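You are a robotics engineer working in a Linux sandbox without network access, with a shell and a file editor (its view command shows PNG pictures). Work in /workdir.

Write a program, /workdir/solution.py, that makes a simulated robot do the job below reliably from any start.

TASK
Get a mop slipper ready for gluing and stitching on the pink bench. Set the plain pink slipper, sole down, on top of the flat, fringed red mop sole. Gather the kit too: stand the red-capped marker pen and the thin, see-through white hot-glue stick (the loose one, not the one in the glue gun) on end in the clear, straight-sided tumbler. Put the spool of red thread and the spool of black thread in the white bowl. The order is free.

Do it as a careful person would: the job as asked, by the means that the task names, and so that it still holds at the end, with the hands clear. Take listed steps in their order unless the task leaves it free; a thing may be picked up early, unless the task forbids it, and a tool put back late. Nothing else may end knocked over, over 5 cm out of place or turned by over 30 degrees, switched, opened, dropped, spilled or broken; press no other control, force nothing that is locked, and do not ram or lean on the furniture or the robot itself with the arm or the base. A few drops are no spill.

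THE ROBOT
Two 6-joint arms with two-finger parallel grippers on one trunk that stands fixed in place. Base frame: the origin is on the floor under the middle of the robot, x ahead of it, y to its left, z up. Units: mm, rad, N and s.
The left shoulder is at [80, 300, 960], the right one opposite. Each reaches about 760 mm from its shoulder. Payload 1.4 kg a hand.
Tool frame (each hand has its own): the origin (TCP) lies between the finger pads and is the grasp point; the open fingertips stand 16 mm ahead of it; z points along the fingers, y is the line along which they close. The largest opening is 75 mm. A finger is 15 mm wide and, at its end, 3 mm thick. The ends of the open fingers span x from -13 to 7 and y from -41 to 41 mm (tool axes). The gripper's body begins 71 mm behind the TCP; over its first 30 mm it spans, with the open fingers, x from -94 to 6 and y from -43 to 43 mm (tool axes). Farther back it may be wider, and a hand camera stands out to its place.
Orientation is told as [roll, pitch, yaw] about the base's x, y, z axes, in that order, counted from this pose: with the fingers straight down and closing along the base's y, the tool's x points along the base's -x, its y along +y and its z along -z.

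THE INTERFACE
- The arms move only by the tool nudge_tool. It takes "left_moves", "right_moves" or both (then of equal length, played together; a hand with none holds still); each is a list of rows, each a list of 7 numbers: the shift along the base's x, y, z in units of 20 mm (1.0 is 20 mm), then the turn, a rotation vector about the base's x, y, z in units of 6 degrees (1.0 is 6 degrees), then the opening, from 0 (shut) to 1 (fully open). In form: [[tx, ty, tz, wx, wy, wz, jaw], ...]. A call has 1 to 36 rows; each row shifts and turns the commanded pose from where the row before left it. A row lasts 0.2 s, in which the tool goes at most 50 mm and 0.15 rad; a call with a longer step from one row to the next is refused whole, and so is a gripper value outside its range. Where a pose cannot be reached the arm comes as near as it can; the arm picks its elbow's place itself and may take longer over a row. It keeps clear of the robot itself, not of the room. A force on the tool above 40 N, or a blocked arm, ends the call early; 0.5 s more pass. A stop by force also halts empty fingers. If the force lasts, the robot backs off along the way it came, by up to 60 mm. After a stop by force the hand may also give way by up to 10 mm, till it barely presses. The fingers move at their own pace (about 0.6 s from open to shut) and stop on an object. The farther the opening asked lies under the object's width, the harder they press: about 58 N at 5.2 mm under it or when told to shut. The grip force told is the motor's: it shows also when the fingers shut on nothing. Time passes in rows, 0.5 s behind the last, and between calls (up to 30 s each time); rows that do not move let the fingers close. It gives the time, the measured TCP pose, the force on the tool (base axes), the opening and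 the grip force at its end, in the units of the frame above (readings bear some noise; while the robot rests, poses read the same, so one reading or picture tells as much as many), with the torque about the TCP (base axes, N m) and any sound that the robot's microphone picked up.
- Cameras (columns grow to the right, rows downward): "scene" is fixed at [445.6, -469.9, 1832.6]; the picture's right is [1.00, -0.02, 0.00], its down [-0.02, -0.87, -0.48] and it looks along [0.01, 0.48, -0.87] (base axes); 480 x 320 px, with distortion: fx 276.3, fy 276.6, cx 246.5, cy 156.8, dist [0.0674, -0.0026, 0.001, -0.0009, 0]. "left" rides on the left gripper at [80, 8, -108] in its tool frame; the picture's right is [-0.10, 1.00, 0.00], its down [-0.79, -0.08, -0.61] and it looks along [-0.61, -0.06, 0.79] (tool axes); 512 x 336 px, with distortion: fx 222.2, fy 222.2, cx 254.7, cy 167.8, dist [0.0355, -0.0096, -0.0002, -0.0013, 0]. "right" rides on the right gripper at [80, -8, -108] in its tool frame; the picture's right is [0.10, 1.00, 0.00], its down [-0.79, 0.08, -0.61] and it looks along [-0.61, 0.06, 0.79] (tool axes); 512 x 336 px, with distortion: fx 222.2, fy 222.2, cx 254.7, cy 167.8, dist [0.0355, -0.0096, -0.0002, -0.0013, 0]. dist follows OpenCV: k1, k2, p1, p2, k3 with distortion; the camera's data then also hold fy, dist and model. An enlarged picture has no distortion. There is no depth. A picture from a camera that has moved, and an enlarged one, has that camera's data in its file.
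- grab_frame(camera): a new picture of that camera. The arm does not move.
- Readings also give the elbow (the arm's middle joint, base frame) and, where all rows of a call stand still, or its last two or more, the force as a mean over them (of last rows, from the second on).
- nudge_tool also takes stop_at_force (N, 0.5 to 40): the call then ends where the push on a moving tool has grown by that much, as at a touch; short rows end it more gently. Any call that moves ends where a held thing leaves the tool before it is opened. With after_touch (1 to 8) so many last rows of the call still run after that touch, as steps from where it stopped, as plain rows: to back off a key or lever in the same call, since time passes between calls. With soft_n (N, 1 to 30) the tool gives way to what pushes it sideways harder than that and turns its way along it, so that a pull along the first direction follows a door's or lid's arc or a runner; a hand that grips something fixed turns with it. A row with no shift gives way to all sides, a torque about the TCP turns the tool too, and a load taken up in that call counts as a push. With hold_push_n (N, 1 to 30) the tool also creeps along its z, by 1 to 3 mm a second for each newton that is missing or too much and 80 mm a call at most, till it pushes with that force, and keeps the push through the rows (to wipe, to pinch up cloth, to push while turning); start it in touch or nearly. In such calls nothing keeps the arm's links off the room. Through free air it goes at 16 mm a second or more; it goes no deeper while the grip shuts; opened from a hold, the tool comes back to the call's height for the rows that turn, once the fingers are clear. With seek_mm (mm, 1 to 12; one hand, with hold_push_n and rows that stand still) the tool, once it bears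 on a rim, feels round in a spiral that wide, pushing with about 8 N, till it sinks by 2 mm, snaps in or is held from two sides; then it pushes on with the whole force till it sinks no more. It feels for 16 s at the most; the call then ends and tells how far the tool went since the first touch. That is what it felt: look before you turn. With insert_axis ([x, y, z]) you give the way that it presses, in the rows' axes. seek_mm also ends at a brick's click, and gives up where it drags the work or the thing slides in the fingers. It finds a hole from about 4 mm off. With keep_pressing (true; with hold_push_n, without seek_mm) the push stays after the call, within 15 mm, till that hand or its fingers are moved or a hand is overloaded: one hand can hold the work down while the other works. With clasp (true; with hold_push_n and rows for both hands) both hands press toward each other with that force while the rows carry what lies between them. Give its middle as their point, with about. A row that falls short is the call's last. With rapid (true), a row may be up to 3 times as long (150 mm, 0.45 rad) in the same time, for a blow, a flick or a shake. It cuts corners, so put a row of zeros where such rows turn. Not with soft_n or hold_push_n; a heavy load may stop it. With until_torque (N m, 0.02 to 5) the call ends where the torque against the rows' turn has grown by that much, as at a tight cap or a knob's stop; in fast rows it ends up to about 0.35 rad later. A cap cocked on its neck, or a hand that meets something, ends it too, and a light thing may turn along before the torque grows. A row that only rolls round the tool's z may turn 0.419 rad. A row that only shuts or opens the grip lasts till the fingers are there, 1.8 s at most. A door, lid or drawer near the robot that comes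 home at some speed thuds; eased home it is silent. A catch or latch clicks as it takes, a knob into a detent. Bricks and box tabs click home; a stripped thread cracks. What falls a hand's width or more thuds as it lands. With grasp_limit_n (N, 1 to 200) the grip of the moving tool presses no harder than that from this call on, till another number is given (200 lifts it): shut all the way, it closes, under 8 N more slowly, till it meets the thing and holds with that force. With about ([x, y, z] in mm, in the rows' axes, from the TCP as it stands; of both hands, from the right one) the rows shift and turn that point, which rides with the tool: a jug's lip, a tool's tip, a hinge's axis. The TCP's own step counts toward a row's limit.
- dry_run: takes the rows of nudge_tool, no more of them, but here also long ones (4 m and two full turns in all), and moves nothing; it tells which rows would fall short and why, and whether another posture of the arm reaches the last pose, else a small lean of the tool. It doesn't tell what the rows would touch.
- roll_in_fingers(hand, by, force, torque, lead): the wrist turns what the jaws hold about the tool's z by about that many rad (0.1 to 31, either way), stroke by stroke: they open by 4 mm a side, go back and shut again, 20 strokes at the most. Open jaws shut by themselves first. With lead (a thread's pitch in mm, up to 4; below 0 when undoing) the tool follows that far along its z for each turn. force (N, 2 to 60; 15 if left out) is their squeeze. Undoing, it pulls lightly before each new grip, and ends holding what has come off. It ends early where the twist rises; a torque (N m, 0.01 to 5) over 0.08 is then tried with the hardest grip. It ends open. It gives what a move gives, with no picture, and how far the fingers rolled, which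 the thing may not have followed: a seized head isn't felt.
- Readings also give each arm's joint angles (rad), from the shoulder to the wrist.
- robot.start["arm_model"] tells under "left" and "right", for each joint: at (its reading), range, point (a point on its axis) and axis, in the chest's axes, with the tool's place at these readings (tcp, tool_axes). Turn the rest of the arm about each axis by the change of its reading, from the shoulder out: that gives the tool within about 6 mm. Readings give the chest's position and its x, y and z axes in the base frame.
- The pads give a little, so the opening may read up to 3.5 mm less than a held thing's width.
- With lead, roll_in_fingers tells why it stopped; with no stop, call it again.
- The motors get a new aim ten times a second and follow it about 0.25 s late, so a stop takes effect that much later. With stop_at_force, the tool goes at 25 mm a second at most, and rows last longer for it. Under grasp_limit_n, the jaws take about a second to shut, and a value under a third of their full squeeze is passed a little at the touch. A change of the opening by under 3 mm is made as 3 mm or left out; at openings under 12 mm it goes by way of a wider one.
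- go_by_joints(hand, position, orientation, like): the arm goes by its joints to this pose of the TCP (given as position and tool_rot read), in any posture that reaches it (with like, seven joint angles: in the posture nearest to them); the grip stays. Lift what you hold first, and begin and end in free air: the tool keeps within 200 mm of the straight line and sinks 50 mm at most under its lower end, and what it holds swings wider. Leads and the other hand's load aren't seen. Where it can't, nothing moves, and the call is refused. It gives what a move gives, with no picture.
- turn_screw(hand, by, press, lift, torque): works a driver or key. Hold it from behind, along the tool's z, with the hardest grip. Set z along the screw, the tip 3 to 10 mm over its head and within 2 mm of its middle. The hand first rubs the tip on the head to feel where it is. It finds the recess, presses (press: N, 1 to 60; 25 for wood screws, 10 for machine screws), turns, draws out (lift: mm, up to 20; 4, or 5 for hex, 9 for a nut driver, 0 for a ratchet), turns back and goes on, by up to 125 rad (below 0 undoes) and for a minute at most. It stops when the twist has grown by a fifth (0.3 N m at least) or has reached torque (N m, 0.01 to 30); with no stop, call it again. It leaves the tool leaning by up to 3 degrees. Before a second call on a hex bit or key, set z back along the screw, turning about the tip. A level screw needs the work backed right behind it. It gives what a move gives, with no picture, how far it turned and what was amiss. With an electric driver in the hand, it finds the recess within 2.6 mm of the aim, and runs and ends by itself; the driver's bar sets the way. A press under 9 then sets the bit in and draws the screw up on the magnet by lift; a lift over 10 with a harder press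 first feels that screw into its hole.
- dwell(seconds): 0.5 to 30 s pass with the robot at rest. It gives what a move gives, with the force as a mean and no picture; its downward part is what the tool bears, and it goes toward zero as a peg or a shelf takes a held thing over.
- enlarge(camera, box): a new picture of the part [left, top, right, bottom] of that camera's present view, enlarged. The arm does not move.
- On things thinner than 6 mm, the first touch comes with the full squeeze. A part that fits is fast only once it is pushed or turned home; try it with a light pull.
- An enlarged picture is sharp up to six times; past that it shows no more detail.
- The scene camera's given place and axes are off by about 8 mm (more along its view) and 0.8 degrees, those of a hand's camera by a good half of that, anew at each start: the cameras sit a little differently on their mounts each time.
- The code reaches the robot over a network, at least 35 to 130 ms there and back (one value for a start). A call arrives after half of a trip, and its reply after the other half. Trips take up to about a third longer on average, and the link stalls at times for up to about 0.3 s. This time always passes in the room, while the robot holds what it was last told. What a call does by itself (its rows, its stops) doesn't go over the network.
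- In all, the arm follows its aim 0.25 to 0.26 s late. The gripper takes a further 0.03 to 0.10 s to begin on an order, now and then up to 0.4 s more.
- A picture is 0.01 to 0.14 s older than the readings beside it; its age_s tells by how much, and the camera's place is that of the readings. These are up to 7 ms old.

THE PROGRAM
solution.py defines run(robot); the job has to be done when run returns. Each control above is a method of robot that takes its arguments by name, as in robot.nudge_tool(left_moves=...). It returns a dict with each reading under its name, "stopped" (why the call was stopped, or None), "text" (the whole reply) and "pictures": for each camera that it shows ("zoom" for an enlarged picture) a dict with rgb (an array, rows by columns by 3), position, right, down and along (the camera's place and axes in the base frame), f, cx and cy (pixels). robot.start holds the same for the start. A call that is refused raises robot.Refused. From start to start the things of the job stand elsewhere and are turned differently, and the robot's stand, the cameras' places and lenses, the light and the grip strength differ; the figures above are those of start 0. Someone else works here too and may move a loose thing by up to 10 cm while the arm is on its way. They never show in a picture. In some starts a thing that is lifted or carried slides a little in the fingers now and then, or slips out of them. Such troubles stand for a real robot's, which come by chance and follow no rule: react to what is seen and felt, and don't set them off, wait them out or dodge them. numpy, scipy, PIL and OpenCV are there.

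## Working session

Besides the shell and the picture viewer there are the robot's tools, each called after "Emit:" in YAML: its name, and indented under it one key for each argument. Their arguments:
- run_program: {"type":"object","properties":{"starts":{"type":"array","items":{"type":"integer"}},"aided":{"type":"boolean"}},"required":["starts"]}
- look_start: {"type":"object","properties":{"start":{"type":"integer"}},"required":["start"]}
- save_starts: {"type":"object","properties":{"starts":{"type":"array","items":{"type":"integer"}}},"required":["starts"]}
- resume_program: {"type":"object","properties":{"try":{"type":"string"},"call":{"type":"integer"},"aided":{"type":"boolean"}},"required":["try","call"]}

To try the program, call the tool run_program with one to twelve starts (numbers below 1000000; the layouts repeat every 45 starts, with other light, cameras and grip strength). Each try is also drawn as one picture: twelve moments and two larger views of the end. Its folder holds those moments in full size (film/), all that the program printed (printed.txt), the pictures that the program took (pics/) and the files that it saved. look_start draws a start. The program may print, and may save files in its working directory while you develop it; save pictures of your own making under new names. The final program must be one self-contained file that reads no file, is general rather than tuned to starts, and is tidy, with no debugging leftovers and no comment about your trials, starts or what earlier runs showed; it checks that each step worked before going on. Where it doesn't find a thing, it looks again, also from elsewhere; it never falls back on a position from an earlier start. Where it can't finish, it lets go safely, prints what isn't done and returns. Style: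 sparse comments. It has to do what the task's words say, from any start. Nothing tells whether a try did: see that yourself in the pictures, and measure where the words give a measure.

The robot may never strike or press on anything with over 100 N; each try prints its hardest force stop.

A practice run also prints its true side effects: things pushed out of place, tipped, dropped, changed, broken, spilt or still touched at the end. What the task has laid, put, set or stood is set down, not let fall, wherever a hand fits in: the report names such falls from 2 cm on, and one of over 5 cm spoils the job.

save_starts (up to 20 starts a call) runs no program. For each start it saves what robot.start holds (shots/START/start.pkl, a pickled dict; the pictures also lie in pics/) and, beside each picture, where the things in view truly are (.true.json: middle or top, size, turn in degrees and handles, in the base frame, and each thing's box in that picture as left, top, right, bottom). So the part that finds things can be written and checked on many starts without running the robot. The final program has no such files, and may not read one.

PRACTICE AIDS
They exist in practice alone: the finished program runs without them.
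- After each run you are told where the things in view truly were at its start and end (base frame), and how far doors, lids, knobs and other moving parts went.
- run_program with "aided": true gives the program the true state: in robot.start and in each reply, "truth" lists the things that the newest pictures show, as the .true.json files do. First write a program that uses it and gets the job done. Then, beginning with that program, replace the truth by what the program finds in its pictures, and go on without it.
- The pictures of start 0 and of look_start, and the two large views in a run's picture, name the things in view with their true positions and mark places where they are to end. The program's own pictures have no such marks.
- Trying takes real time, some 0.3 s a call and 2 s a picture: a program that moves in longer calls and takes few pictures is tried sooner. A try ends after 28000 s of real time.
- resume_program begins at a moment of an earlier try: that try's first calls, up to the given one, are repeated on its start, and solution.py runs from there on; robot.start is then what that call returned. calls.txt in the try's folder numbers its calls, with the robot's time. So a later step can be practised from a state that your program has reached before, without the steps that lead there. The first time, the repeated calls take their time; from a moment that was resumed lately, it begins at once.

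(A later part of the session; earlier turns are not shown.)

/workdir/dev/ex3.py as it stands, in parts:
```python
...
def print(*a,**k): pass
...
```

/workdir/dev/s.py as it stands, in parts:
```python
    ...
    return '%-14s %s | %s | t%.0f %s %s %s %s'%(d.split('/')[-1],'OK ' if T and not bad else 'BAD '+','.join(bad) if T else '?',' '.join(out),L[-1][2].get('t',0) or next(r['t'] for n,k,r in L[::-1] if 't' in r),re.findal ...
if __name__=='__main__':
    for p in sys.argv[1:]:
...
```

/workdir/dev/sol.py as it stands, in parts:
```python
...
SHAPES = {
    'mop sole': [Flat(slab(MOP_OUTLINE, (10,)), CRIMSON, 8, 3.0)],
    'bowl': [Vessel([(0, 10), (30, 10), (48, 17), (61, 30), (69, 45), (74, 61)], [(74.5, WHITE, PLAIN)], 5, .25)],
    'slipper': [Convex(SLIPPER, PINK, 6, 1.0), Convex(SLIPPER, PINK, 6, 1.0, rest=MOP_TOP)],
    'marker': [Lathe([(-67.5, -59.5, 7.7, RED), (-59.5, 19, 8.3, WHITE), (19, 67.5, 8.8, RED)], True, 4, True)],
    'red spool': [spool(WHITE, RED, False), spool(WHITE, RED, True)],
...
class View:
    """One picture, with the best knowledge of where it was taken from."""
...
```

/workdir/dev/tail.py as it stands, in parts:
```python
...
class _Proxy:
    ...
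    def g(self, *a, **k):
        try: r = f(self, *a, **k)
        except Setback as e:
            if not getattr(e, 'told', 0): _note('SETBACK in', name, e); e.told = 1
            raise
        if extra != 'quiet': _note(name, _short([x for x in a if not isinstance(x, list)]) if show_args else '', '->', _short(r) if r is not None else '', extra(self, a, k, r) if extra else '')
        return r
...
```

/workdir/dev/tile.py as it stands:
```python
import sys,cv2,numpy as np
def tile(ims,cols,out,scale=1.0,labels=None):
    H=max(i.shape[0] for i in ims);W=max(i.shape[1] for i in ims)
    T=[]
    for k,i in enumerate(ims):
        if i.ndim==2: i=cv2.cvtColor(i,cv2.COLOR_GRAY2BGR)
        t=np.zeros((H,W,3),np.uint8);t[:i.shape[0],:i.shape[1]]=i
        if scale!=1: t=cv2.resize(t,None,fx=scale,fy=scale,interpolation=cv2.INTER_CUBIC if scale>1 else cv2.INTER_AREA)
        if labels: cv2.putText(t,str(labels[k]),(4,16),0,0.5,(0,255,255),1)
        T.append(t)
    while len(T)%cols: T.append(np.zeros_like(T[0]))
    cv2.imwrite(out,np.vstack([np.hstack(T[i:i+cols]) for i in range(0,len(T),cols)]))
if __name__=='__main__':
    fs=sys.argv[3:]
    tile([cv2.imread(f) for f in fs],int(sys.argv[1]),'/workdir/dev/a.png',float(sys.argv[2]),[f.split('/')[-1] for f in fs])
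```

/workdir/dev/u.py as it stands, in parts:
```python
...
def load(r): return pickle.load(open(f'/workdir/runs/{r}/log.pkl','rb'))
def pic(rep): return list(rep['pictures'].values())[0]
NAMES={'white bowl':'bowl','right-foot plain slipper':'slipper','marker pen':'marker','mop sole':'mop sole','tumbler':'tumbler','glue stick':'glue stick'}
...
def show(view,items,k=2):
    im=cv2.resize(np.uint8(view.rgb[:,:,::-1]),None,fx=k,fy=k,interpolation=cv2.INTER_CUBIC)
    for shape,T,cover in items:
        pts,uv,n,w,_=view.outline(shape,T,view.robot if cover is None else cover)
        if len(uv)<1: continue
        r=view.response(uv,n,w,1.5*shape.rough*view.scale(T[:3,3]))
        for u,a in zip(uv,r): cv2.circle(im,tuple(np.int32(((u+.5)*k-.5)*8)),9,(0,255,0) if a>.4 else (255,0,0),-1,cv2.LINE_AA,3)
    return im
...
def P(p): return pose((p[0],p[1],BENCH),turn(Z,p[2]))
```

Emit:
run_program:
  starts: [1,2,3,4,5,6,7,8,9,10,11,12]
  aided: true

```text
start 1: the program ran to its end; ended at 321 s after 167 calls; force stops 0; side effects: none; picture: runs/011_start1/film.png
truly, at the start (base frame, mm): thread spool middle [730.0, -237.0, 821.0], turned -134.0 degrees; white bowl middle [583.0, -58.0, 831.0], turned -86.0 degrees; thread spool middle [619.0, -237.0, 821.0], turned -105.0 degrees; glue stick middle [523.0, -211.0, 803.0], turned 150.0 degrees; tumbler middle [624.0, -368.0, 855.0], turned -164.0 degrees; marker pen middle [508.0, -399.0, 809.0], turned 127.0 degrees; right-foot plain slipper middle [600.0, 111.0, 834.0], turned 0.0 degrees; mop sole middle [681.0, 343.0, 808.0], turned -162.0 degrees; mending drawer middle [670.0, -333.0, 673.0], slid to 0.0 (shut 0.0, open 340.0); craft drawer middle [670.0, 200.0, 673.0], slid to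 0.0 (shut 0.0, open 340.0)
truly, at the end (base frame, mm): thread spool middle [597.0, -54.0, 828.0], turned -110.0 degrees; white bowl middle [583.0, -58.0, 831.0], turned -86.0 degrees; thread spool middle [564.0, -69.0, 828.0], turned -86.0 degrees; glue stick middle [637.0, -373.0, 856.0], turned -165.0 degrees; tumbler middle [624.0, -368.0, 855.0], turned -164.0 degrees; marker pen middle [627.0, -355.0, 877.0], turned -36.0 degrees; right-foot plain slipper middle [675.0, 337.0, 850.0], turned 20.0 degrees; mop sole middle [681.0, 343.0, 808.0], turned -162.0 degrees
truly, parts that move: mending drawer slides from 0 (shut) to 340 (open) mm: 0 at the start, 0 to 0 on the way, 0 at the end; craft drawer slides from 0 (shut) to 340 (open) mm: 0 at the start, 0 to 0 on the way, 0 at the end; glue gun trigger slides from 0 (shut) to 14 (open) mm: -0 at the start, -0 to -0 on the way, -0 at the end; glue gun switch slides from 0 (shut) to 12 (open) mm: 0 at the start, 0 to 0 on the way, 0 at the end; loaded glue stick slides from 0 (shut) to 80 (open) mm: 0 at the start, 0 to 0 on the way, 0 at the end

start 2: the program ran to its end; ended at 265 s after 150 calls; force stops 0; side effects: none; picture: runs/011_start2/film.png
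truly, at the start (base frame, mm): thread spool middle [647.0, -151.0, 821.0], turned 23.0 degrees; white bowl middle [590.0, -20.0, 831.0], turned 0.0 degrees; thread spool middle [580.0, -171.0, 821.0], turned 176.0 degrees; glue stick middle [540.0, -160.0, 803.0], turned 90.0 degrees; tumbler middle [653.0, -289.0, 855.0], turned -131.0 degrees; marker pen middle [617.0, -415.0, 809.0], turned 145.0 degrees; right-foot plain slipper middle [647.0, 135.0, 834.0], turned 175.0 degrees; mop sole middle [687.0, 431.0, 808.0], turned 4.0 degrees; mending drawer middle [720.0, -283.0, 673.0], slid to 0.0 (shut 0.0, open 340.0); craft drawer middle [720.0, 250.0, 673.0], slid to 0.0 (shut 0.0, open 340.0)
truly, at the end (base frame, mm): thread spool middle [603.0, -15.0, 828.0], turned 39.0 degrees; white bowl middle [590.0, -20.0, 831.0], turned 0.0 degrees; thread spool middle [569.0, -28.0, 828.0], turned -170.0 degrees; glue stick middle [665.0, -289.0, 855.0], turned -143.0 degrees; tumbler middle [653.0, -289.0, 855.0], turned -131.0 degrees; marker pen middle [642.0, -292.0, 875.0], turned -139.0 degrees; right-foot plain slipper middle [727.0, 114.0, 834.0], turned 176.0 degrees; mop sole middle [687.0, 431.0, 808.0], turned 4.0 degrees
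truly, parts that move: mending drawer slides from 0 (shut) to 340 (open) mm: 0 at the start, 0 to 0 on the way, 0 at the end; craft drawer slides from 0 (shut) to 340 (open) mm: 0 at the start, 0 to 0 on the way, 0 at the end; glue gun trigger slides from 0 (shut) to 14 (open) mm: -0 at the start, -0 to -0 on the way, -0 at the end; glue gun switch slides from 0 (shut) to 12 (open) mm: 0 at the start, 0 to 0 on the way, 0 at the end; loaded glue stick slides from 0 (shut) to 80 (open) mm: 0 at the start, 0 to 0 on the way, 0 at the end
Not done: slipper

start 3: the program ran to its end; ended at 281 s after 158 calls; force stops 0; side effects: none; picture: runs/011_start3/film.png
truly, at the start (base frame, mm): thread spool middle [672.0, -73.0, 821.0], turned -13.0 degrees; white bowl middle [518.0, 38.0, 831.0], turned 170.0 degrees; thread spool middle [521.0, -202.0, 821.0], turned 106.0 degrees; glue stick middle [603.0, -177.0, 803.0], turned 108.0 degrees; tumbler middle [686.0, -191.0, 855.0], turned -34.0 degrees; marker pen middle [529.0, -299.0, 809.0], turned -28.0 degrees; right-foot plain slipper middle [577.0, 202.0, 834.0], turned -178.0 degrees; mop sole middle [617.0, 423.0, 808.0], turned 31.0 degrees; craft drawer middle [670.0, 300.0, 673.0], slid to 0.0 (shut 0.0, open 340.0); mending drawer middle [670.0, -233.0, 673.0], slid to 0.0 (shut 0.0, open 340.0)
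truly, at the end (base frame, mm): thread spool middle [529.0, 48.0, 828.0], turned 3.0 degrees; white bowl middle [518.0, 38.0, 831.0], turned 170.0 degrees; thread spool middle [501.0, 26.0, 828.0], turned 133.0 degrees; tumbler middle [686.0, -191.0, 855.0], turned -34.0 degrees; marker pen middle [688.0, -179.0, 876.0], turned 27.0 degrees; right-foot plain slipper middle [614.0, 421.0, 850.0], turned -148.0 degrees; mop sole middle [617.0, 423.0, 808.0], turned 31.0 degrees
truly, parts that move: craft drawer slides from 0 (shut) to 340 (open) mm: 0 at the start, 0 to 0 on the way, 0 at the end; mending drawer slides from 0 (shut) to 340 (open) mm: 0 at the start, 0 to 0 on the way, 0 at the end; glue gun trigger slides from 0 (shut) to 14 (open) mm: -0 at the start, -0 to -0 on the way, -0 at the end; loaded glue stick slides from 0 (shut) to 80 (open) mm: 0 at the start, 0 to 0 on the way, 0 at the end

start 4: the program ran to its end; ended at 300 s after 168 calls; force stops 0; side effects: none; picture: runs/011_start4/film.png
truly, at the start (base frame, mm): thread spool middle [767.0, -121.0, 821.0], turned 149.0 degrees; white bowl middle [630.0, 0.0, 831.0], turned 166.0 degrees; thread spool middle [560.0, -135.0, 821.0], turned -133.0 degrees; glue stick middle [504.0, -206.0, 803.0], turned 180.0 degrees; tumbler middle [638.0, -196.0, 855.0], turned 169.0 degrees; marker pen middle [645.0, -320.0, 809.0], turned 0.0 degrees; right-foot plain slipper middle [600.0, 161.0, 834.0], turned 0.0 degrees; mop sole middle [637.0, 417.0, 808.0], turned -170.0 degrees; mending drawer middle [670.0, -283.0, 673.0], slid to 0.0 (shut 0.0, open 340.0); craft drawer middle [670.0, 250.0, 673.0], slid to 0.0 (shut 0.0, open 340.0)
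truly, at the end (base frame, mm): thread spool middle [779.0, -112.0, 821.0], turned 125.0 degrees; white bowl middle [630.0, 0.0, 831.0], turned 165.0 degrees; thread spool middle [640.0, 7.0, 828.0], turned -125.0 degrees; tumbler middle [638.0, -196.0, 855.0], turned 169.0 degrees; marker pen middle [636.0, -205.0, 875.0], turned 64.0 degrees; right-foot plain slipper middle [632.0, 417.0, 850.0], turned 9.0 degrees; mop sole middle [637.0, 417.0, 808.0], turned -170.0 degrees
truly, parts that move: mending drawer slides from 0 (shut) to 340 (open) mm: 0 at the start, 0 to 0 on the way, 0 at the end; craft drawer slides from 0 (shut) to 340 (open) mm: 0 at the start, 0 to 0 on the way, 0 at the end; glue gun trigger slides from 0 (shut) to 14 (open) mm: -0 at the start, -0 to -0 on the way, -0 at the end; loaded glue stick slides from 0 (shut) to 80 (open) mm: 0 at the start, 0 to 0 on the way, 0 at the end; glue gun switch slides from 0 (shut) to 12 (open) mm: 0 at the start, 0 to 0 on the way, 0 at the end
Not done: red spool

start 5: the program ran to its end; ended at 309 s after 159 calls; force stops 0; side effects: none; picture: runs/011_start5/film.png
truly, at the start (base frame, mm): thread spool middle [754.0, -139.0, 821.0], turned 37.0 degrees; white bowl middle [597.0, -22.0, 831.0], turned 89.0 degrees; thread spool middle [635.0, -253.0, 821.0], turned 178.0 degrees; glue stick middle [490.0, -116.0, 803.0], turned 1.0 degrees; tumbler middle [732.0, -218.0, 855.0], turned -83.0 degrees; marker pen middle [502.0, -349.0, 809.0], turned 5.0 degrees; right-foot plain slipper middle [557.0, 144.0, 834.0], turned -1.0 degrees; mop sole middle [752.0, 342.0, 808.0], turned -170.0 degrees; mending drawer middle [670.0, -283.0, 673.0], slid to 0.0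 (shut 0.0, open 340.0); craft drawer middle [670.0, 250.0, 673.0], slid to 0.0 (shut 0.0, open 340.0)
truly, at the end (base frame, mm): thread spool middle [609.0, -8.0, 828.0], turned 68.0 degrees; white bowl middle [597.0, -22.0, 831.0], turned 89.0 degrees; thread spool middle [578.0, -32.0, 828.0], turned -161.0 degrees; glue stick middle [744.0, -306.0, 854.0], turned 34.0 degrees; tumbler middle [733.0, -304.0, 855.0], turned -84.0 degrees; marker pen middle [742.0, -292.0, 876.0], turned -3.0 degrees; right-foot plain slipper middle [745.0, 348.0, 850.0], turned 10.0 degrees; mop sole middle [752.0, 342.0, 808.0], turned -170.0 degrees
truly, parts that move: mending drawer slides from 0 (shut) to 340 (open) mm: 0 at the start, 0 to 0 on the way, 0 at the end; craft drawer slides from 0 (shut) to 340 (open) mm: 0 at the start, 0 to 0 on the way, 0 at the end; glue gun trigger slides from 0 (shut) to 14 (open) mm: -0 at the start, -0 to -0 on the way, -0 at the end; loaded glue stick slides from 0 (shut) to 80 (open) mm: 0 at the start, 0 to 0 on the way, 0 at the end

start 6: the program ran to its end; ended at 325 s after 190 calls; force stops 0; side effects: none; picture: runs/011_start6/film.png
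truly, at the start (base frame, mm): thread spool middle [630.0, -121.0, 821.0], turned -5.0 degrees; white bowl middle [541.0, 14.0, 831.0], turned 4.0 degrees; thread spool middle [568.0, -236.0, 821.0], turned -34.0 degrees; glue stick middle [521.0, -183.0, 803.0], turned 14.0 degrees; tumbler middle [673.0, -217.0, 855.0], turned -143.0 degrees; marker pen middle [611.0, -368.0, 809.0], turned -76.0 degrees; right-foot plain slipper middle [600.0, 161.0, 834.0], turned 0.0 degrees; mop sole middle [713.0, 373.0, 808.0], turned 0.0 degrees; mending drawer middle [670.0, -283.0, 673.0], slid to 0.0 (shut 0.0, open 340.0); craft drawer middle [670.0, 250.0, 673.0], slid to 0.0 (shut 0.0, open 340.0)
truly, at the end (base frame, mm): thread spool middle [548.0, 17.0, 828.0], turned 8.0 degrees; white bowl middle [541.0, 14.0, 831.0], turned 4.0 degrees; thread spool middle [523.0, 0.0, 828.0], turned -9.0 degrees; glue stick middle [684.0, -222.0, 853.0], turned 53.0 degrees; tumbler middle [673.0, -217.0, 855.0], turned -143.0 degrees; marker pen middle [680.0, -202.0, 876.0], turned -167.0 degrees; right-foot plain slipper middle [706.0, 374.0, 850.0], turned 0.0 degrees; mop sole middle [714.0, 372.0, 808.0], turned 0.0 degrees
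truly, parts that move: mending drawer slides from 0 (shut) to 340 (open) mm: 0 at the start, 0 to 0 on the way, 0 at the end; craft drawer slides from 0 (shut) to 340 (open) mm: 0 at the start, 0 to 0 on the way, 0 at the end; glue gun trigger slides from 0 (shut) to 14 (open) mm: -0 at the start, -0 to -0 on the way, -0 at the end; glue gun switch slides from 0 (shut) to 12 (open) mm: 0 at the start, 0 to 0 on the way, 0 at the end; loaded glue stick slides from 0 (shut) to 80 (open) mm: 0 at the start, 0 to 0 on the way, 0 at the end

start 7: the program ran to its end; ended at 260 s after 145 calls; force stops 0; side effects: none; picture: runs/011_start7/film.png
truly, at the start (base frame, mm): thread spool middle [711.0, 0.0, 821.0], turned -50.0 degrees; white bowl middle [562.0, 42.0, 831.0], turned -93.0 degrees; thread spool middle [626.0, -176.0, 821.0], turned 39.0 degrees; glue stick middle [538.0, -98.0, 803.0], turned 138.0 degrees; tumbler middle [545.0, -228.0, 855.0], turned 60.0 degrees; marker pen middle [500.0, -337.0, 809.0], turned 152.0 degrees; right-foot plain slipper middle [614.0, 215.0, 834.0], turned 3.0 degrees; mop sole middle [583.0, 484.0, 808.0], turned -179.0 degrees; craft drawer middle [670.0, 300.0, 673.0], slid to 0.0 (shut 0.0, open 340.0); mending drawer middle [670.0, -233.0, 673.0], slid to 0.0 (shut 0.0, open 340.0)
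truly, at the end (base frame, mm): thread spool middle [711.0, 0.0, 821.0], turned -50.0 degrees; white bowl middle [562.0, 42.0, 831.0], turned -93.0 degrees; thread spool middle [569.0, 49.0, 828.0], turned 120.0 degrees; glue stick middle [558.0, -236.0, 857.0], turned 0.0 degrees; tumbler middle [545.0, -228.0, 855.0], turned 60.0 degrees; marker pen middle [557.0, -223.0, 875.0], turned 164.0 degrees; right-foot plain slipper middle [584.0, 478.0, 850.0], turned 1.0 degrees; mop sole middle [583.0, 484.0, 808.0], turned -179.0 degrees
truly, parts that move: craft drawer slides from 0 (shut) to 340 (open) mm: 0 at the start, 0 to 0 on the way, 0 at the end; mending drawer slides from 0 (shut) to 340 (open) mm: 0 at the start, 0 to 0 on the way, 0 at the end; glue gun trigger slides from 0 (shut) to 14 (open) mm: -0 at the start, -0 to -0 on the way, -0 at the end; glue gun switch slides from 0 (shut) to 12 (open) mm: 0 at the start, 0 to 0 on the way, 0 at the end; loaded glue stick slides from 0 (shut) to 80 (open) mm: 0 at the start, 0 to 0 on the way, 0 at the end
Not done: red spool

start 8: the program ran to its end; ended at 342 s after 200 calls; force stops 0; side effects: none; picture: runs/011_start8/film.png
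truly, at the start (base frame, mm): thread spool middle [739.0, -226.0, 821.0], turned 150.0 degrees; white bowl middle [540.0, -20.0, 831.0], turned 0.0 degrees; thread spool middle [645.0, -236.0, 821.0], turned 137.0 degrees; glue stick middle [490.0, -160.0, 803.0], turned 90.0 degrees; tumbler middle [680.0, -367.0, 855.0], turned -96.0 degrees; marker pen middle [523.0, -299.0, 809.0], turned 87.0 degrees; right-foot plain slipper middle [565.0, 143.0, 834.0], turned 173.0 degrees; mop sole middle [623.0, 372.0, 808.0], turned 153.0 degrees; mending drawer middle [670.0, -283.0, 673.0], slid to 0.0 (shut 0.0, open 340.0); craft drawer middle [670.0, 250.0, 673.0], slid to 0.0 (shut 0.0, open 340.0)
truly, at the end (base frame, mm): thread spool middle [554.0, -13.0, 828.0], turned 173.0 degrees; white bowl middle [540.0, -20.0, 831.0], turned 0.0 degrees; thread spool middle [521.0, -32.0, 828.0], turned 159.0 degrees; glue stick middle [690.0, -371.0, 855.0], turned -180.0 degrees; tumbler middle [680.0, -367.0, 855.0], turned -96.0 degrees; marker pen middle [680.0, -353.0, 877.0], turned 46.0 degrees; right-foot plain slipper middle [624.0, 369.0, 850.0], turned 154.0 degrees; mop sole middle [623.0, 372.0, 808.0], turned 153.0 degrees
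truly, parts that move: mending drawer slides from 0 (shut) to 340 (open) mm: 0 at the start, 0 to 0 on the way, 0 at the end; craft drawer slides from 0 (shut) to 340 (open) mm: 0 at the start, 0 to 0 on the way, 0 at the end; glue gun trigger slides from 0 (shut) to 14 (open) mm: -0 at the start, -0 to -0 on the way, -0 at the end; glue gun switch slides from 0 (shut) to 12 (open) mm: 0 at the start, 0 to 0 on the way, 0 at the end; loaded glue stick slides from 0 (shut) to 80 (open) mm: 0 at the start, 0 to 0 on the way, 0 at the end

start 9: the program ran to its end; ended at 263 s after 136 calls; force stops 0; side effects: none; picture: runs/011_start9/film.png
truly, at the start (base frame, mm): thread spool middle [756.0, -96.0, 821.0], turned 135.0 degrees; white bowl middle [710.0, 33.0, 831.0], turned -159.0 degrees; thread spool middle [534.0, -147.0, 821.0], turned -25.0 degrees; glue stick middle [538.0, -43.0, 803.0], turned -68.0 degrees; tumbler middle [774.0, -225.0, 855.0], turned 124.0 degrees; marker pen middle [553.0, -372.0, 809.0], turned 63.0 degrees; right-foot plain slipper middle [733.0, 231.0, 834.0], turned 178.0 degrees; mop sole middle [742.0, 443.0, 808.0], turned -162.0 degrees; craft drawer middle [720.0, 300.0, 673.0], slid to 0.0 (shut 0.0, open 340.0); mending drawer middle [720.0, -233.0, 673.0], slid to 0.0 (shut 0.0, open 340.0)
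truly, at the end (base frame, mm): thread spool middle [697.0, 27.0, 828.0], turned 146.0 degrees; white bowl middle [710.0, 33.0, 831.0], turned -159.0 degrees; thread spool middle [534.0, -147.0, 821.0], turned -25.0 degrees; tumbler middle [774.0, -225.0, 855.0], turned 124.0 degrees; marker pen middle [779.0, -213.0, 876.0], turned -6.0 degrees; right-foot plain slipper middle [732.0, 434.0, 850.0], turned -161.0 degrees; mop sole middle [742.0, 443.0, 808.0], turned -162.0 degrees
truly, parts that move: craft drawer slides from 0 (shut) to 340 (open) mm: 0 at the start, 0 to 0 on the way, 0 at the end; mending drawer slides from 0 (shut) to 340 (open) mm: 0 at the start, 0 to 0 on the way, 0 at the end; glue gun trigger slides from 0 (shut) to 14 (open) mm: -0 at the start, -0 to -0 on the way, -0 at the end; glue gun switch slides from 0 (shut) to 12 (open) mm: 0 at the start, 0 to 0 on the way, 0 at the end; loaded glue stick slides from 0 (shut) to 80 (open) mm: 0 at the start, 0 to 0 on the way, 0 at the end
Not done: black spool

start 10: the program ran to its end; ended at 266 s after 137 calls; force stops 0; side effects: none; picture: runs/011_start10/film.png
truly, at the start (base frame, mm): thread spool middle [690.0, -223.0, 821.0], turned 80.0 degrees; white bowl middle [573.0, -51.0, 831.0], turned 6.0 degrees; thread spool middle [717.0, -123.0, 821.0], turned 129.0 degrees; glue stick middle [564.0, -224.0, 803.0], turned -160.0 degrees; tumbler middle [602.0, -347.0, 855.0], turned -55.0 degrees; marker pen middle [587.0, -479.0, 809.0], turned 56.0 degrees; right-foot plain slipper middle [650.0, 111.0, 834.0], turned 0.0 degrees; mop sole middle [652.0, 367.0, 808.0], turned -11.0 degrees; mending drawer middle [720.0, -333.0, 673.0], slid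 to 0.0 (shut 0.0, open 340.0); craft drawer middle [720.0, 200.0, 673.0], slid to 0.0 (shut 0.0, open 340.0)
truly, at the end (base frame, mm): thread spool middle [593.0, -41.0, 828.0], turned 96.0 degrees; white bowl middle [573.0, -51.0, 831.0], turned 6.0 degrees; thread spool middle [559.0, -54.0, 821.0], turned 107.0 degrees; tumbler middle [602.0, -347.0, 855.0], turned -55.0 degrees; marker pen middle [605.0, -336.0, 877.0], turned 135.0 degrees; right-foot plain slipper middle [649.0, 369.0, 850.0], turned -12.0 degrees; mop sole middle [652.0, 367.0, 808.0], turned -11.0 degrees
truly, parts that move: mending drawer slides from 0 (shut) to 340 (open) mm: 0 at the start, 0 to 0 on the way, 0 at the end; craft drawer slides from 0 (shut) to 340 (open) mm: 0 at the start, 0 to 0 on the way, 0 at the end; glue gun trigger slides from 0 (shut) to 14 (open) mm: -0 at the start, -0 to -0 on the way, -0 at the end; loaded glue stick slides from 0 (shut) to 80 (open) mm: 0 at the start, 0 to 0 on the way, 0 at the end; glue gun switch slides from 0 (shut) to 12 (open) mm: 0 at the start, 0 to 0 on the way, 0 at the end

start 11: the program ran to its end; ended at 280 s after 154 calls; force stops 0; side effects: none; picture: runs/011_start11/film.png
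truly, at the start (base frame, mm): thread spool middle [561.0, -92.0, 821.0], turned 169.0 degrees; white bowl middle [682.0, -22.0, 831.0], turned -105.0 degrees; thread spool middle [581.0, -158.0, 821.0], turned 134.0 degrees; glue stick middle [560.0, -252.0, 803.0], turned -61.0 degrees; tumbler middle [777.0, -187.0, 855.0], turned -178.0 degrees; marker pen middle [585.0, -393.0, 809.0], turned -38.0 degrees; right-foot plain slipper middle [650.0, 161.0, 834.0], turned 0.0 degrees; mop sole middle [698.0, 322.0, 808.0], turned 0.0 degrees; mending drawer middle [720.0, -283.0, 673.0], slid to 0.0 (shut 0.0, open 340.0); craft drawer middle [720.0, 250.0, 673.0], slid to 0.0 (shut 0.0, open 340.0)
truly, at the end (base frame, mm): thread spool middle [702.0, -16.0, 828.0], turned 162.0 degrees; white bowl middle [682.0, -22.0, 831.0], turned -105.0 degrees; thread spool middle [666.0, -28.0, 828.0], turned 143.0 degrees; glue stick middle [787.0, -179.0, 856.0], turned -116.0 degrees; tumbler middle [777.0, -187.0, 855.0], turned -178.0 degrees; marker pen middle [778.0, -173.0, 877.0], turned 7.0 degrees; right-foot plain slipper middle [706.0, 315.0, 850.0], turned -1.0 degrees; mop sole middle [698.0, 322.0, 808.0], turned 0.0 degrees
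truly, parts that move: mending drawer slides from 0 (shut) to 340 (open) mm: 0 at the start, 0 to 0 on the way, 0 at the end; craft drawer slides from 0 (shut) to 340 (open) mm: 0 at the start, 0 to 0 on the way, 0 at the end; glue gun trigger slides from 0 (shut) to 14 (open) mm: -0 at the start, -0 to -0 on the way, -0 at the end; loaded glue stick slides from 0 (shut) to 80 (open) mm: 0 at the start, 0 to 0 on the way, 0 at the end; glue gun switch slides from 0 (shut) to 12 (open) mm: 0 at the start, 0 to 0 on the way, 0 at the end

start 12: the program ran to its end; ended at 261 s after 144 calls; force stops 0; side effects: none; picture: runs/011_start12/film.png
truly, at the start (base frame, mm): thread spool middle [728.0, -6.0, 821.0], turned -103.0 degrees; white bowl middle [540.0, 30.0, 831.0], turned 0.0 degrees; thread spool middle [554.0, -232.0, 821.0], turned 144.0 degrees; glue stick middle [490.0, -110.0, 803.0], turned 90.0 degrees; tumbler middle [643.0, -170.0, 855.0], turned 162.0 degrees; marker pen middle [501.0, -315.0, 809.0], turned -1.0 degrees; right-foot plain slipper middle [698.0, 182.0, 834.0], turned 175.0 degrees; mop sole middle [699.0, 411.0, 808.0], turned 157.0 degrees; craft drawer middle [670.0, 300.0, 673.0], slid to 0.0 (shut 0.0, open 340.0); mending drawer middle [670.0, -233.0, 673.0], slid to 0.0 (shut 0.0, open 340.0)
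truly, at the end (base frame, mm): thread spool middle [728.0, -6.0, 821.0], turned -103.0 degrees; white bowl middle [540.0, 30.0, 831.0], turned 0.0 degrees; thread spool middle [555.0, 38.0, 828.0], turned 172.0 degrees; glue stick middle [656.0, -173.0, 856.0], turned -157.0 degrees; tumbler middle [643.0, -170.0, 855.0], turned 162.0 degrees; marker pen middle [652.0, -161.0, 875.0], turned -2.0 degrees; right-foot plain slipper middle [688.0, 396.0, 850.0], turned 157.0 degrees; mop sole middle [699.0, 411.0, 808.0], turned 157.0 degrees
truly, parts that move: craft drawer slides from 0 (shut) to 340 (open) mm: 0 at the start, 0 to 0 on the way, 0 at the end; mending drawer slides from 0 (shut) to 340 (open) mm: 0 at the start, 0 to 0 on the way, 0 at the end; glue gun trigger slides from 0 (shut) to 14 (open) mm: -0 at the start, -0 to -0 on the way, -0 at the end; loaded glue stick slides from 0 (shut) to 80 (open) mm: 0 at the start, 0 to 0 on the way, 0 at the end; glue gun switch slides from 0 (shut) to 12 (open) mm: 0 at the start, 0 to 0 on the way, 0 at the end
Not done: red spool
```

```bash
cd /workdir && python3 dev/s.py 011
```

```text
011_start1     OK  | sl  8/-178/0 sp 15/ 0 sp 22/ 0 ma 13/90/9 gl 14/91/8 | t321 cpu 84   
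011_start2     BAD slipper | sl 320/ 172/0 sp 14/ 0 sp 22/ 0 ma 11/87/7 gl 12/84/8 | t265 cpu 63  ['no way to reach the slipper', 'no way to reach the slipper', 'no way to reach the slipper'] Not done: slipper
011_start3     BAD glue stick? | sl  4/-179/0 sp 15/ 0 sp 21/ 0 ma 12/81/7 | t281 cpu 47   
011_start4     BAD spool | sl  5/ 179/0 sp 186/ 0 sp 12/ 0 ma  9/80/7 gl 12/63/7 | t300 cpu 50  ['the fingers missed the red spool', 'the red spool has gone', 'the fingers missed the red spool'] Not done: red spool
011_start5     OK  | sl  9/-180/0 sp 18/ 0 sp 21/ 0 ma 15/75/8 gl 11/78/7 | t309 cpu 77   
011_start6     OK  | sl  8/   0/0 sp  8/ 0 sp 23/ 0 ma 17/73/8 gl 12/70/7 | t325 cpu 78  ['the red spool has gone'] 
011_start7     BAD spool | sl  6/-180/0 sp 155/ 0 sp 10/ 0 ma 13/72/8 gl 15/74/8 | t260 cpu 57  ['no way to reach the red spool', 'no way to reach the red spool', 'no way to reach the red spool'] Not done: red spool
011_start8     OK  | sl  3/   1/0 sp 16/ 0 sp 22/ 0 ma 14/91/9 gl 11/68/8 | t342 cpu 58  ['the fingers missed the black spool', 'stopped in row 5 (right hand): the held '] 
011_start9     BAD spool,glue stick? | sl 13/   1/0 sp 14/ 0 sp 252/ 0 ma 13/90/9 | t262 cpu 44  ['no way to reach the black spool', 'no way to reach the black spool', 'no way to reach the black spool'] Not done: black spool
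011_start10    BAD glue stick? | sl  4/  -1/0 sp 22/ 0 sp 14/90 ma 11/90/9 | t266 cpu 49   
011_start11    OK  | sl 11/  -1/0 sp 21/ 0 sp 17/ 0 ma 14/83/8 gl 13/79/8 | t280 cpu 62   
011_start12    BAD spool | sl 19/   0/0 sp 191/ 0 sp 17/ 0 ma 13/72/8 gl 13/76/7 | t261 cpu 49  ['no way to reach the red spool', 'no way to reach the red spool', 'no way to reach the red spool'] Not done: red spool
```

```bash
cd /workdir && cat > dev/n.sh <<'E'
#!/bin/bash
# n.sh RUN from-pattern count
awk -v p="$2" -v n="${3:-20}" 'f==0 && $0~p {f=1} f&&c++<n' /workdir/runs/$1/notes.txt | sed -e 's/  */ /g; s/\[ /[/g; s/ \]/]/g; s/\.0\b//g; s/ n=None//; s/ -> *$//' | cut -c1-${4:-200}
E
chmod +x dev/n.sh; dev/n.sh 011_start2 'survey' 16; echo; dev/n.sh 011_start4 'taking .right,red' 48 170
```

```text
 28 survey []
 left [-0.4 -0.1 -0.1 0.8 0.6 2.9] [9.2 -6. 0.5 -2.4 -1.7 4.7]
 right [-0.6 -0.1 -0.1 0.4 -0.8 -0.2] [4.9 -4.2 0.6 -2.9 -0.8 5.2]
 mop s [690.7 418.7 4.3] bowl [593.9 -26.9 0.] slipp [651. 126.8 175.5] marke [621.4 -421.9 144.4] red s [651.3 -156.6 0.] black [584.5 -176.5 0.] tumbl [657.6 -294. 0.] glue [544.5 -163.5 90.6]
 28 taking [left,slipper] -> Move(c4.9 p[658.9 126.1 850.4] pitch44 gap75) 
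 29 travel [left,[658.9 126.1 920.4]] -> err [0.4 -2. 3.4] gap 75 
 31 fuse [left] -> mop s:[1.00,0.17] bowl:[1.00,0.30] slipp:[-0.00,0.23] 
 31 fuse [scene] -> mop s:[0.98,0.26] bowl:[0.95,0.84] slipp:[-0.11,0.61] glue :[0.63,0.16] 
 31 search [slipper,[651.4 126.9 3.1],140] -> [0.86,S,[731.4 106.4 3.1]] 
 31 fuse [left] -> mop s:[1.00,0.17] bowl:[1.00,0.30] slipp:[0.92,0.44] 
 31 fuse [scene] -> mop s:[0.98,0.26] bowl:[0.96,0.87] slipp:[0.95,0.80] glue :[0.62,0.16] 
 31 taking [left,slipper]
 31 SETBACK in approach no way to reach the slipper
 32 set_jaw [89.00] -> gap 75 at [660.4 126.2 922.4]
 33 go [[660.4 126.2 972.4],12] -> err [0.4 -0.3 -1.1] F [-7, 2.9, -1.6] gap 75 
 33 recover [left]

 55 taking [right,red spool] -> Move(c6 p[766.9 -140.5 839.] pitch60 gap62) 
 56 set_jaw [62] -> gap 61.9 at [234.5 -297.8 976.1]
 57 travel [right,[766.9 -140.5 909.]] -> err [-0.3 -1.4 4.5] gap 61.9 
 59 fuse [right] -> red s:[-0.15,0.75] 
 59 fuse [scene] -> bowl:[1.00,0.82] marke:[0.88,0.24] red s:[0.78,0.82] black:[0.91,0.86] 
 59 search [red spool,[772. -140.1 0.],140] -> [0.31,S,[772. -139.8 0.]] 
 59 taking [right,red spool] -> Move(c6.4 p[766.8 -140.2 839.] pitch60 gap62) 
 59 approach [right,red spool,f,70] -> [Move(c6.4 p[766.8 -140.2 839.] pitch60 gap62),[766.8 -140.2 909.]] 
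 60 go [[766.8 -140.2 909.],20] -> err [-0.1 -0.2 -1.6] F [-9.1, -3.3, 0.5] gap 61.9 
 61 go [[766.8 -140.2 857.]] -> err [0.3 1.1 -0.1] F [-4.2, -0.8, 1.1] gap 61.9 n=1.2 
 62 go [[766.8 -140.2 839.],7] -> err [1.1 0.3 0.8] F [-8.4, -3.6, 2.5] gap 61.9 n=2 
 63 set_jaw [0] -> gap 0 at [767.9 -139.8 837.8]
 63 SETBACK in take the fingers missed the red spool
 64 set_jaw [14.00] -> gap 14 at [767.9 -139.8 837.8]
 65 go [[767.9 -139.8 887.8],12] -> err [-0.8 -0.3 -5.2] F [9.7, 2.9, -0.3] gap 14 
 65 recover [right]
 65 taking [right,red spool] -> Move(c6.2 p[766.8 -140.2 839.] pitch60 gap62) 
 66 set_jaw [62] -> gap 61.6 at [767. -140.2 885.3]
 67 travel [right,[766.8 -140.2 909.]] -> err [-1.7 -0.9 -7.8] gap 61.6 
 69 fuse [right] -> red s:[0.01,0.92] 
 69 fuse [scene] -> bowl:[1.00,0.82] marke:[0.91,0.21] red s:[0.11,0.77] black:[0.92,0.86] 
 69 search [red spool,[772. -140.1 0.],140] -> [0.37,lying,[708. -237. 0.4]] 
 69 SETBACK in approach the red spool has gone
 70 set_jaw [75.60] -> gap 74.8 at [765. -141. 901.]
 71 go [[765. -141. 951.],12] -> err [2.8 0.2 8.9] F [-1.6, -0.8, -1.2] gap 74.8 
 71 recover [right]
 72 travel [right,[235. -300. 975.]] -> err [-1.6 -1.2 -1.6] gap 74.8 
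 80 fuse [scene] -> bowl:[1.00,0.44] marke:[0.95,0.94] black:[0.93,1.00] tumbl:[0.95,1.00] glue :[0.95,1.00] 
 80 fuse [scene] -> bowl:[1.00,1.00] marke:[0.96,0.94] black:[0.92,1.00] tumbl:[0.94,1.00] glue :[0.94,1.00] 
 80 fuse [scene] -> mop s:[0.89,0.38] bowl:[1.00,1.00] slipp:[1.00,0.38] black:[0.92,1.00] glue :[0.94,1.00] 
 80 fuse [scene] -> mop s:[0.80,0.73] slipp:[1.00,0.81] 
 80 fuse [scene] -> bowl:[1.00,0.38] marke:[0.96,0.94] black:[0.92,1.00] tumbl:[0.95,1.00] glue :[0.94,1.00] 
 80 fuse [scene] -> bowl:[1.00,1.00] marke:[0.96,0.94] black:[0.92,1.00] tumbl:[0.95,1.00] glue :[0.94,1.00] 
 80 fuse [scene] -> mop s:[0.82,0.51] bowl:[1.00,0.86] slipp:[0.99,0.78] 
 80 fuse [scene] -> mop s:[0.84,0.94] slipp:[1.00,1.00] 
 80 search [red spool,None,140] -> [0.82,S,[784.9 -132. 0.]] 
 80 find [red spool]
 80 taking [right,red spool] -> Move(c13.9 p[773.9 -134.5 842.5] pitch60 gap62) 
 81 set_jaw [62] -> gap 61.6 at [233.8 -300.7 973.2]
 82 travel [right,[773.9 -134.5 912.5]] -> err [0.8 1.6 5.7] gap 61.6 
 84 fuse [right] -> red s:[-0.12,0.75] 
 84 fuse [scene] -> bowl:[1.00,0.82] marke:[0.77,0.15] red s:[0.82,1.00] black:[0.90,0.64] 
 84 search [red spool,[785. -131.4 0.],140] -> [0.39,S,[785. -131.4 0.]] 
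 84 taking [right,red spool] -> Move(c14.1 p[774. -134. 842.5] pitch60 gap62) 
 84 approach [right,red spool,f,70] -> [Move(c14.1 p[774. -134. 842.5] pitch60 gap62),[774. -134. 912.5]] 
 85 go [[774. -134. 912.5],20] -> err [0.3 1.3 1.9] F [3.8, 1.3, 0.8] gap 61.6 
 90 go [[774. -134. 857.]] -> err [0.5 0. -0.3] F [11.8, 2.2, -1.2] gap 61.6 n=1.2 
 92 go [[774. -134. 842.5],7] -> err [0.4 1. -1.1] F [0.4, 0.3, 1.1] gap 61.6 n=2 
```

```bash
cd /workdir && for s in 3 9 10; do dev/n.sh 011_start$s 'approach .right,tumbler' 6 220; python3 - <<E
import pickle
L=pickle.load(open('runs/011_start$s/log.pkl','rb'))
print([(i,t['centre'],t['tilt']) for i,(n,k,r) in enumerate(L) for t in r.get('truth',[]) if t['name']=='glue stick'][-2:],len(L))
E
done; dev/n.sh 011_start9 'taking .right,black' 3; dev/n.sh 011_start8 'taking .right,black' 60 150 | grep -v fuse
```

```text
121 approach [right,tumbler,f,115] -> [Move(c3.4 p[673.7 -217.4 920.2] pitch73 gap20),[701.2 -213.5 1031.8]] 
123 go [[701.2 -213.5 1031.8]] -> err [0.7 -1. 0.4] F [0.8, 0.6, -2.4] gap 5.7 n=2 TRUE [715, -196, 987] foot 938 tilt 76 yaw 8 d=[9. 23.1 0.7]
125 go [[676.5 -217. 931.8],12] -> err [0.3 0.8 0.7] F [-0.1, -0.9, 1.6] gap 5.7 n=1.5 TRUE [690, -200, 888] foot 839 tilt 76 yaw 8 d=[9.2 21. 1.3]
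126 go [[673.7 -217.4 920.2],5] -> err [-0.4 0.4 1.6] F [0.1, 0.2, 2] gap 5.7 TRUE [687, -200, 877] foot 828 tilt 76 yaw 8 d=[9.7 21.7 1.1]
127 set_jaw [20.00] -> gap 19.7 at [673.2 -217.1 921.6]
128 go [[673.2 -217.1 986.6],12] -> err [-0.3 -0.1 -1.2] F [-1.7, 1.3, -1.4] gap 19.7 
[(156, [697.0, -187.0, 855.0], 79), (157, [697.0, -187.0, 855.0], 79)] 159
106 approach [right,tumbler,f,115] -> [Move(c6.1 p[756.9 -222.7 925.] pitch91 gap20),[770.8 -220.9 1039.1]] 
107 go [[770.8 -220.9 1039.1]] -> err [-0.2 -0.5 -0.8] F [-5.8, -1.2, 0.1] gap 5.8 n=2 TRUE [786, -233, 1001] foot 951 tilt 83 yaw 9 d=[5.8 -14.2 7.7]
112 go [[758.4 -222.5 936.9],12] -> err [0.1 -0.3 -1.5] F [2.2, -0.5, -1.5] gap 5.8 n=1.5 TRUE [774, -235, 898] foot 848 tilt 83 yaw 9 d=[6. -14.7 7.5]
113 go [[756.9 -222.7 925.],5] -> err [0.1 -0.4 4.7] F [-0.8, 1.8, 3.1] gap 5.8 TRUE [772, -235, 892] foot 842 tilt 83 yaw 9 d=[5.1 -14.5 7.2]
114 set_jaw [20.00] -> gap 19.7 at [757. -223.2 928.1]
115 go [[757. -223.2 993.1],12] -> err [0.9 -1. -6.3] F [-1, -0.3, -2.7] gap 19.7 
[(134, [765.0, -220.0, 854.0], 105), (135, [765.0, -220.0, 854.0], 105)] 137
108 approach [right,tumbler,f,115] -> [Move(c7.3 p[590. -363.2 924.8] pitch92 gap20),[617.7 -365.9 1036.4]] 
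109 go [[617.7 -365.9 1036.4]] -> err [-1.4 -0.1 1.4] F [-0.8, 0.9, 0.8] gap 5.7 n=2 TRUE [629, -360, 1000] foot 951 tilt 77 yaw 174 d=[8.2 4.9 7.7]
111 go [[592.9 -363.5 936.4],12] -> err [-0.8 -0.4 -0.6] F [-2.2, 1.3, 1.5] gap 5.7 n=1.5 TRUE [606, -358, 900] foot 850 tilt 77 yaw 173 d=[9.3 4.8 9.6]
112 go [[590. -363.2 924.8],5] -> err [-0.9 1.3 0.1] F [-0.5, -1.3, 2.9] gap 5.7 TRUE [603, -357, 888] foot 839 tilt 77 yaw 174 d=[9.6 3.9 8.6]
113 set_jaw [20.00] -> gap 19.8 at [589.1 -361.9 924.8]
114 go [[589.1 -361.9 989.8],12] -> err [0.3 0.2 -0.8] F [0.3, -0.7, -2.7] gap 19.8 
[(116, [614.0, -344.0, 856.0], 86), (117, [614.0, -344.0, 856.0], 86)] 138
 84 taking [right,black spool]
 84 SETBACK in approach no way to reach the black spool
 85 set_jaw [51.70] -> gap 51.9 at [681.7 38.4 930.6]
 79 taking [right,black spool] -> Move(c0.4 p[649.6 -224.3 833.3] pitch28 gap62) 
 80 set_jaw [62] -> gap 62.2 at [555. -2.4 904.4]
 81 travel [right,[649.6 -224.3 903.3]] -> err [0.6 0.7 6.3] gap 62.2 
 83 search [black spool,[652.5 -223.9 0.],25] -> [0.75,S,[652.6 -223.9 0.]] 
 83 taking [right,black spool] -> Move(c0.5 p[649.3 -224.3 833.1] pitch32 gap62) 
 83 approach [right,black spool,f,70] -> [Move(c0.5 p[649.3 -224.3 833.1] pitch32 gap62),[649.3 -224.3 903.1]] 
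 84 go [[649.3 -224.3 903.1],20] -> err [-3. -0.7 -12.4] F [9.2, 1, 0.3] gap 62.2 
 87 go [[649.3 -224.3 862.6]] -> err [0.4 0.1 0.8] F [-8.1, -1.1, -0.7] gap 62.2 n=1.2 
 89 go [[649.3 -224.3 833.1],7] -> err [-0. -0.2 0.4] F [-5.2, -0.2, 0.7] gap 62.2 n=2 
 90 set_jaw [0] -> gap 0 at [649.5 -225.8 831.5]
 90 SETBACK in take the fingers missed the black spool
 91 set_jaw [14.00] -> gap 14.1 at [648.8 -225.9 831.2]
 92 go [[648.8 -225.9 881.2],12] -> err [0.5 0.1 -3.3] F [2.2, -0.7, -2.3] gap 14.1 
 92 recover [right]
 92 taking [right,black spool] -> Move(c0.5 p[649.3 -224.3 833.1] pitch32 gap62) 
 93 set_jaw [62] -> gap 62.2 at [649.4 -225.8 882.2]
 94 travel [right,[649.3 -224.3 903.1]] -> err [0.8 -0. 1.9] gap 62.2 
 96 search [black spool,[652.5 -223.9 0.],140] -> [0.85,S,[594.6 -255. 0.]] 
 96 taking [right,black spool] -> Move(c0.6 p[591.6 -255.3 833.1] pitch32 gap62) 
 97 travel [right,[591.6 -255.3 903.1]] -> err [2. 0.3 3.3] gap 62.2 
 99 search [black spool,[594.8 -254.7 0.],25] -> [0.72,S,[594.8 -254.8 0.]] 
 99 taking [right,black spool] -> Move(c0.4 p[591.6 -255. 833.1] pitch32 gap62) 
 99 approach [right,black spool,f,70] -> [Move(c0.4 p[591.6 -255. 833.1] pitch32 gap62),[591.6 -255. 903.1]] 
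100 go [[591.6 -255. 903.1],20] -> err [-1.6 -0.4 -1.] F [3.8, 0.7, -0.9] gap 62.2 
105 go [[591.6 -255. 862.6]] -> err [0.5 0.1 0.9] F [0.5, 1, -0.3] gap 62.2 n=1.2 
110 go [[591.6 -255. 833.1],7] -> err [-4. -1. -4.1] F [-0.4, 0, -2.1] gap 62.2 n=2 
111 set_jaw [0] -> gap 26.3 at [589.5 -256.5 831.7]
112 go [[589.5 -256.5 876.7],10] -> err [-3.9 -0.3 -6.4] F [-0.9, 0.1, -3.2] gap 26.3 TRUE [582, -268, 860] foot 838 tilt 1 yaw 134 d=[-8.9 -11.5 -0.]
112 take [right,black spool]
113 travel [right,[524.3 -21.5 911.3]] -> err [1.2 0.6 2.6] gap 26.3 TRUE [522, -30, 902] foot 881 tilt 1 yaw 160 d=[-8.3 -11.8 -1.8]
115 approach [right,bowl,f,66] -> [Move(c0.4 p[524.3 -21.6 845.3] pitch32 gap38),[524.3 -21.6 911.3]] 
116 go [[524.3 -21.6 911.3]] -> err [0.7 0.9 1.4] F [4.8, 1.9, 2] gap 26.3 n=2 TRUE [521, -29, 901] foot 879 tilt 0 yaw 160 d=[-8.8 -11.1 -1.6]
119 go [[524.3 -21.6 857.3],12] -> err [-0.4 -0.7 -1.] F [-7.5, -3.5, -1.2] gap 26.3 n=1.5 TRUE [520, -32, 844] foot 823 tilt 0 yaw 160 d=[-8.7 -12.4 
120 go [[524.3 -21.6 845.3],5] -> err [0. -0.4 0.] F [0.3, -0.4, 0.9] gap 26.3 TRUE [521, -31, 833] foot 811 tilt 0 yaw 160 d=[-8.1 -11.7 -2.2]
121 set_jaw [38] -> gap 38.5 at [524.6 -21.5 845.3]
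122 go [[524.6 -21.5 910.3],12] -> err [-0.6 -0.5 -4.7] F [0.8, -1.1, -2.1] gap 38.5 
122 set_down [right,black spool]
122 deliver [black spool] -> True 
122 taking [right,glue stick] -> Move(c4.3 p[497.1 -181.4 817.1] pitch12 gap35) 
123 set_jaw [35.00] -> gap 35.1 at [525. -21.5 908.2]
125 travel [right,[497.1 -181.4 887.1]] -> err [1.5 -0.2 2.4] gap 35.1 
127 search [glue stick,[497.5 -137.7 1.6],25] -> [0.92,lying,[497.4 -147.9 1.6]] 
127 taking [right,glue stick] -> Move(c7.7 p[497.4 -191.1 816.8] pitch8 gap35) 
128 travel [right,[497.4 -191.1 886.8]] -> err [0.2 0.2 0.2] gap 35.1 
```

```bash
cd /workdir && cat > dev/v.py <<'E'
"""overlay of fused views: python3 dev/v.py RUN call call ... (call = number in notes of the fuse line; picks camera by suffix e.g. 59r 59s)"""
from u import *
def getview(run,call,cam,nth=-1):
    L=load(run); V=pickle.load(open(f'/workdir/runs/{run}/views.pkl','rb'))
    v=[v for v in V if v[0]==call and v[1][0]==cam][nth]
    for i in range(call-1,0,-1):
        n,k,r=L[i]
        if r.get('pictures') and k.get('camera')==v[1] and np.allclose(pic(r)['cx'],v[5][0]) and np.allclose(pic(r)['f'],v[4][0]): break
    w=View(pic(r),v[1]); w.pose=v[3]; w.plain=v[7]
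    return w,v[9],r
if __name__=='__main__':
    ims=[]
    for a in sys.argv[2:]:
        w,things,r=getview(sys.argv[1],int(a[:-1]),a[-1])
        im=show(w,[(SHAPES[n][k],P(x),None) for n,(k,x) in things.items()],int(os.environ.get('K',2)))
        cv2.putText(im,a,(5,20),0,.7,(255,255,0),2); ims.append(im)
    h=max(i.shape[0] for i in ims);w=max(i.shape[1] for i in ims)
    ims=[cv2.copyMakeBorder(i,0,h-i.shape[0],0,w-i.shape[1],0) for i in ims]
    c=int(os.environ.get('C',2)); ims+=[ims[0]*0]*(-len(ims)%c) if len(ims)>1 else []
    cv2.imwrite('/workdir/dev/a.png',np.vstack([np.hstack(ims[i:i+c]) for i in range(0,len(ims),c)]))
E
python3 dev/v.py 011_start4 59r
```

```text
(no output)
```

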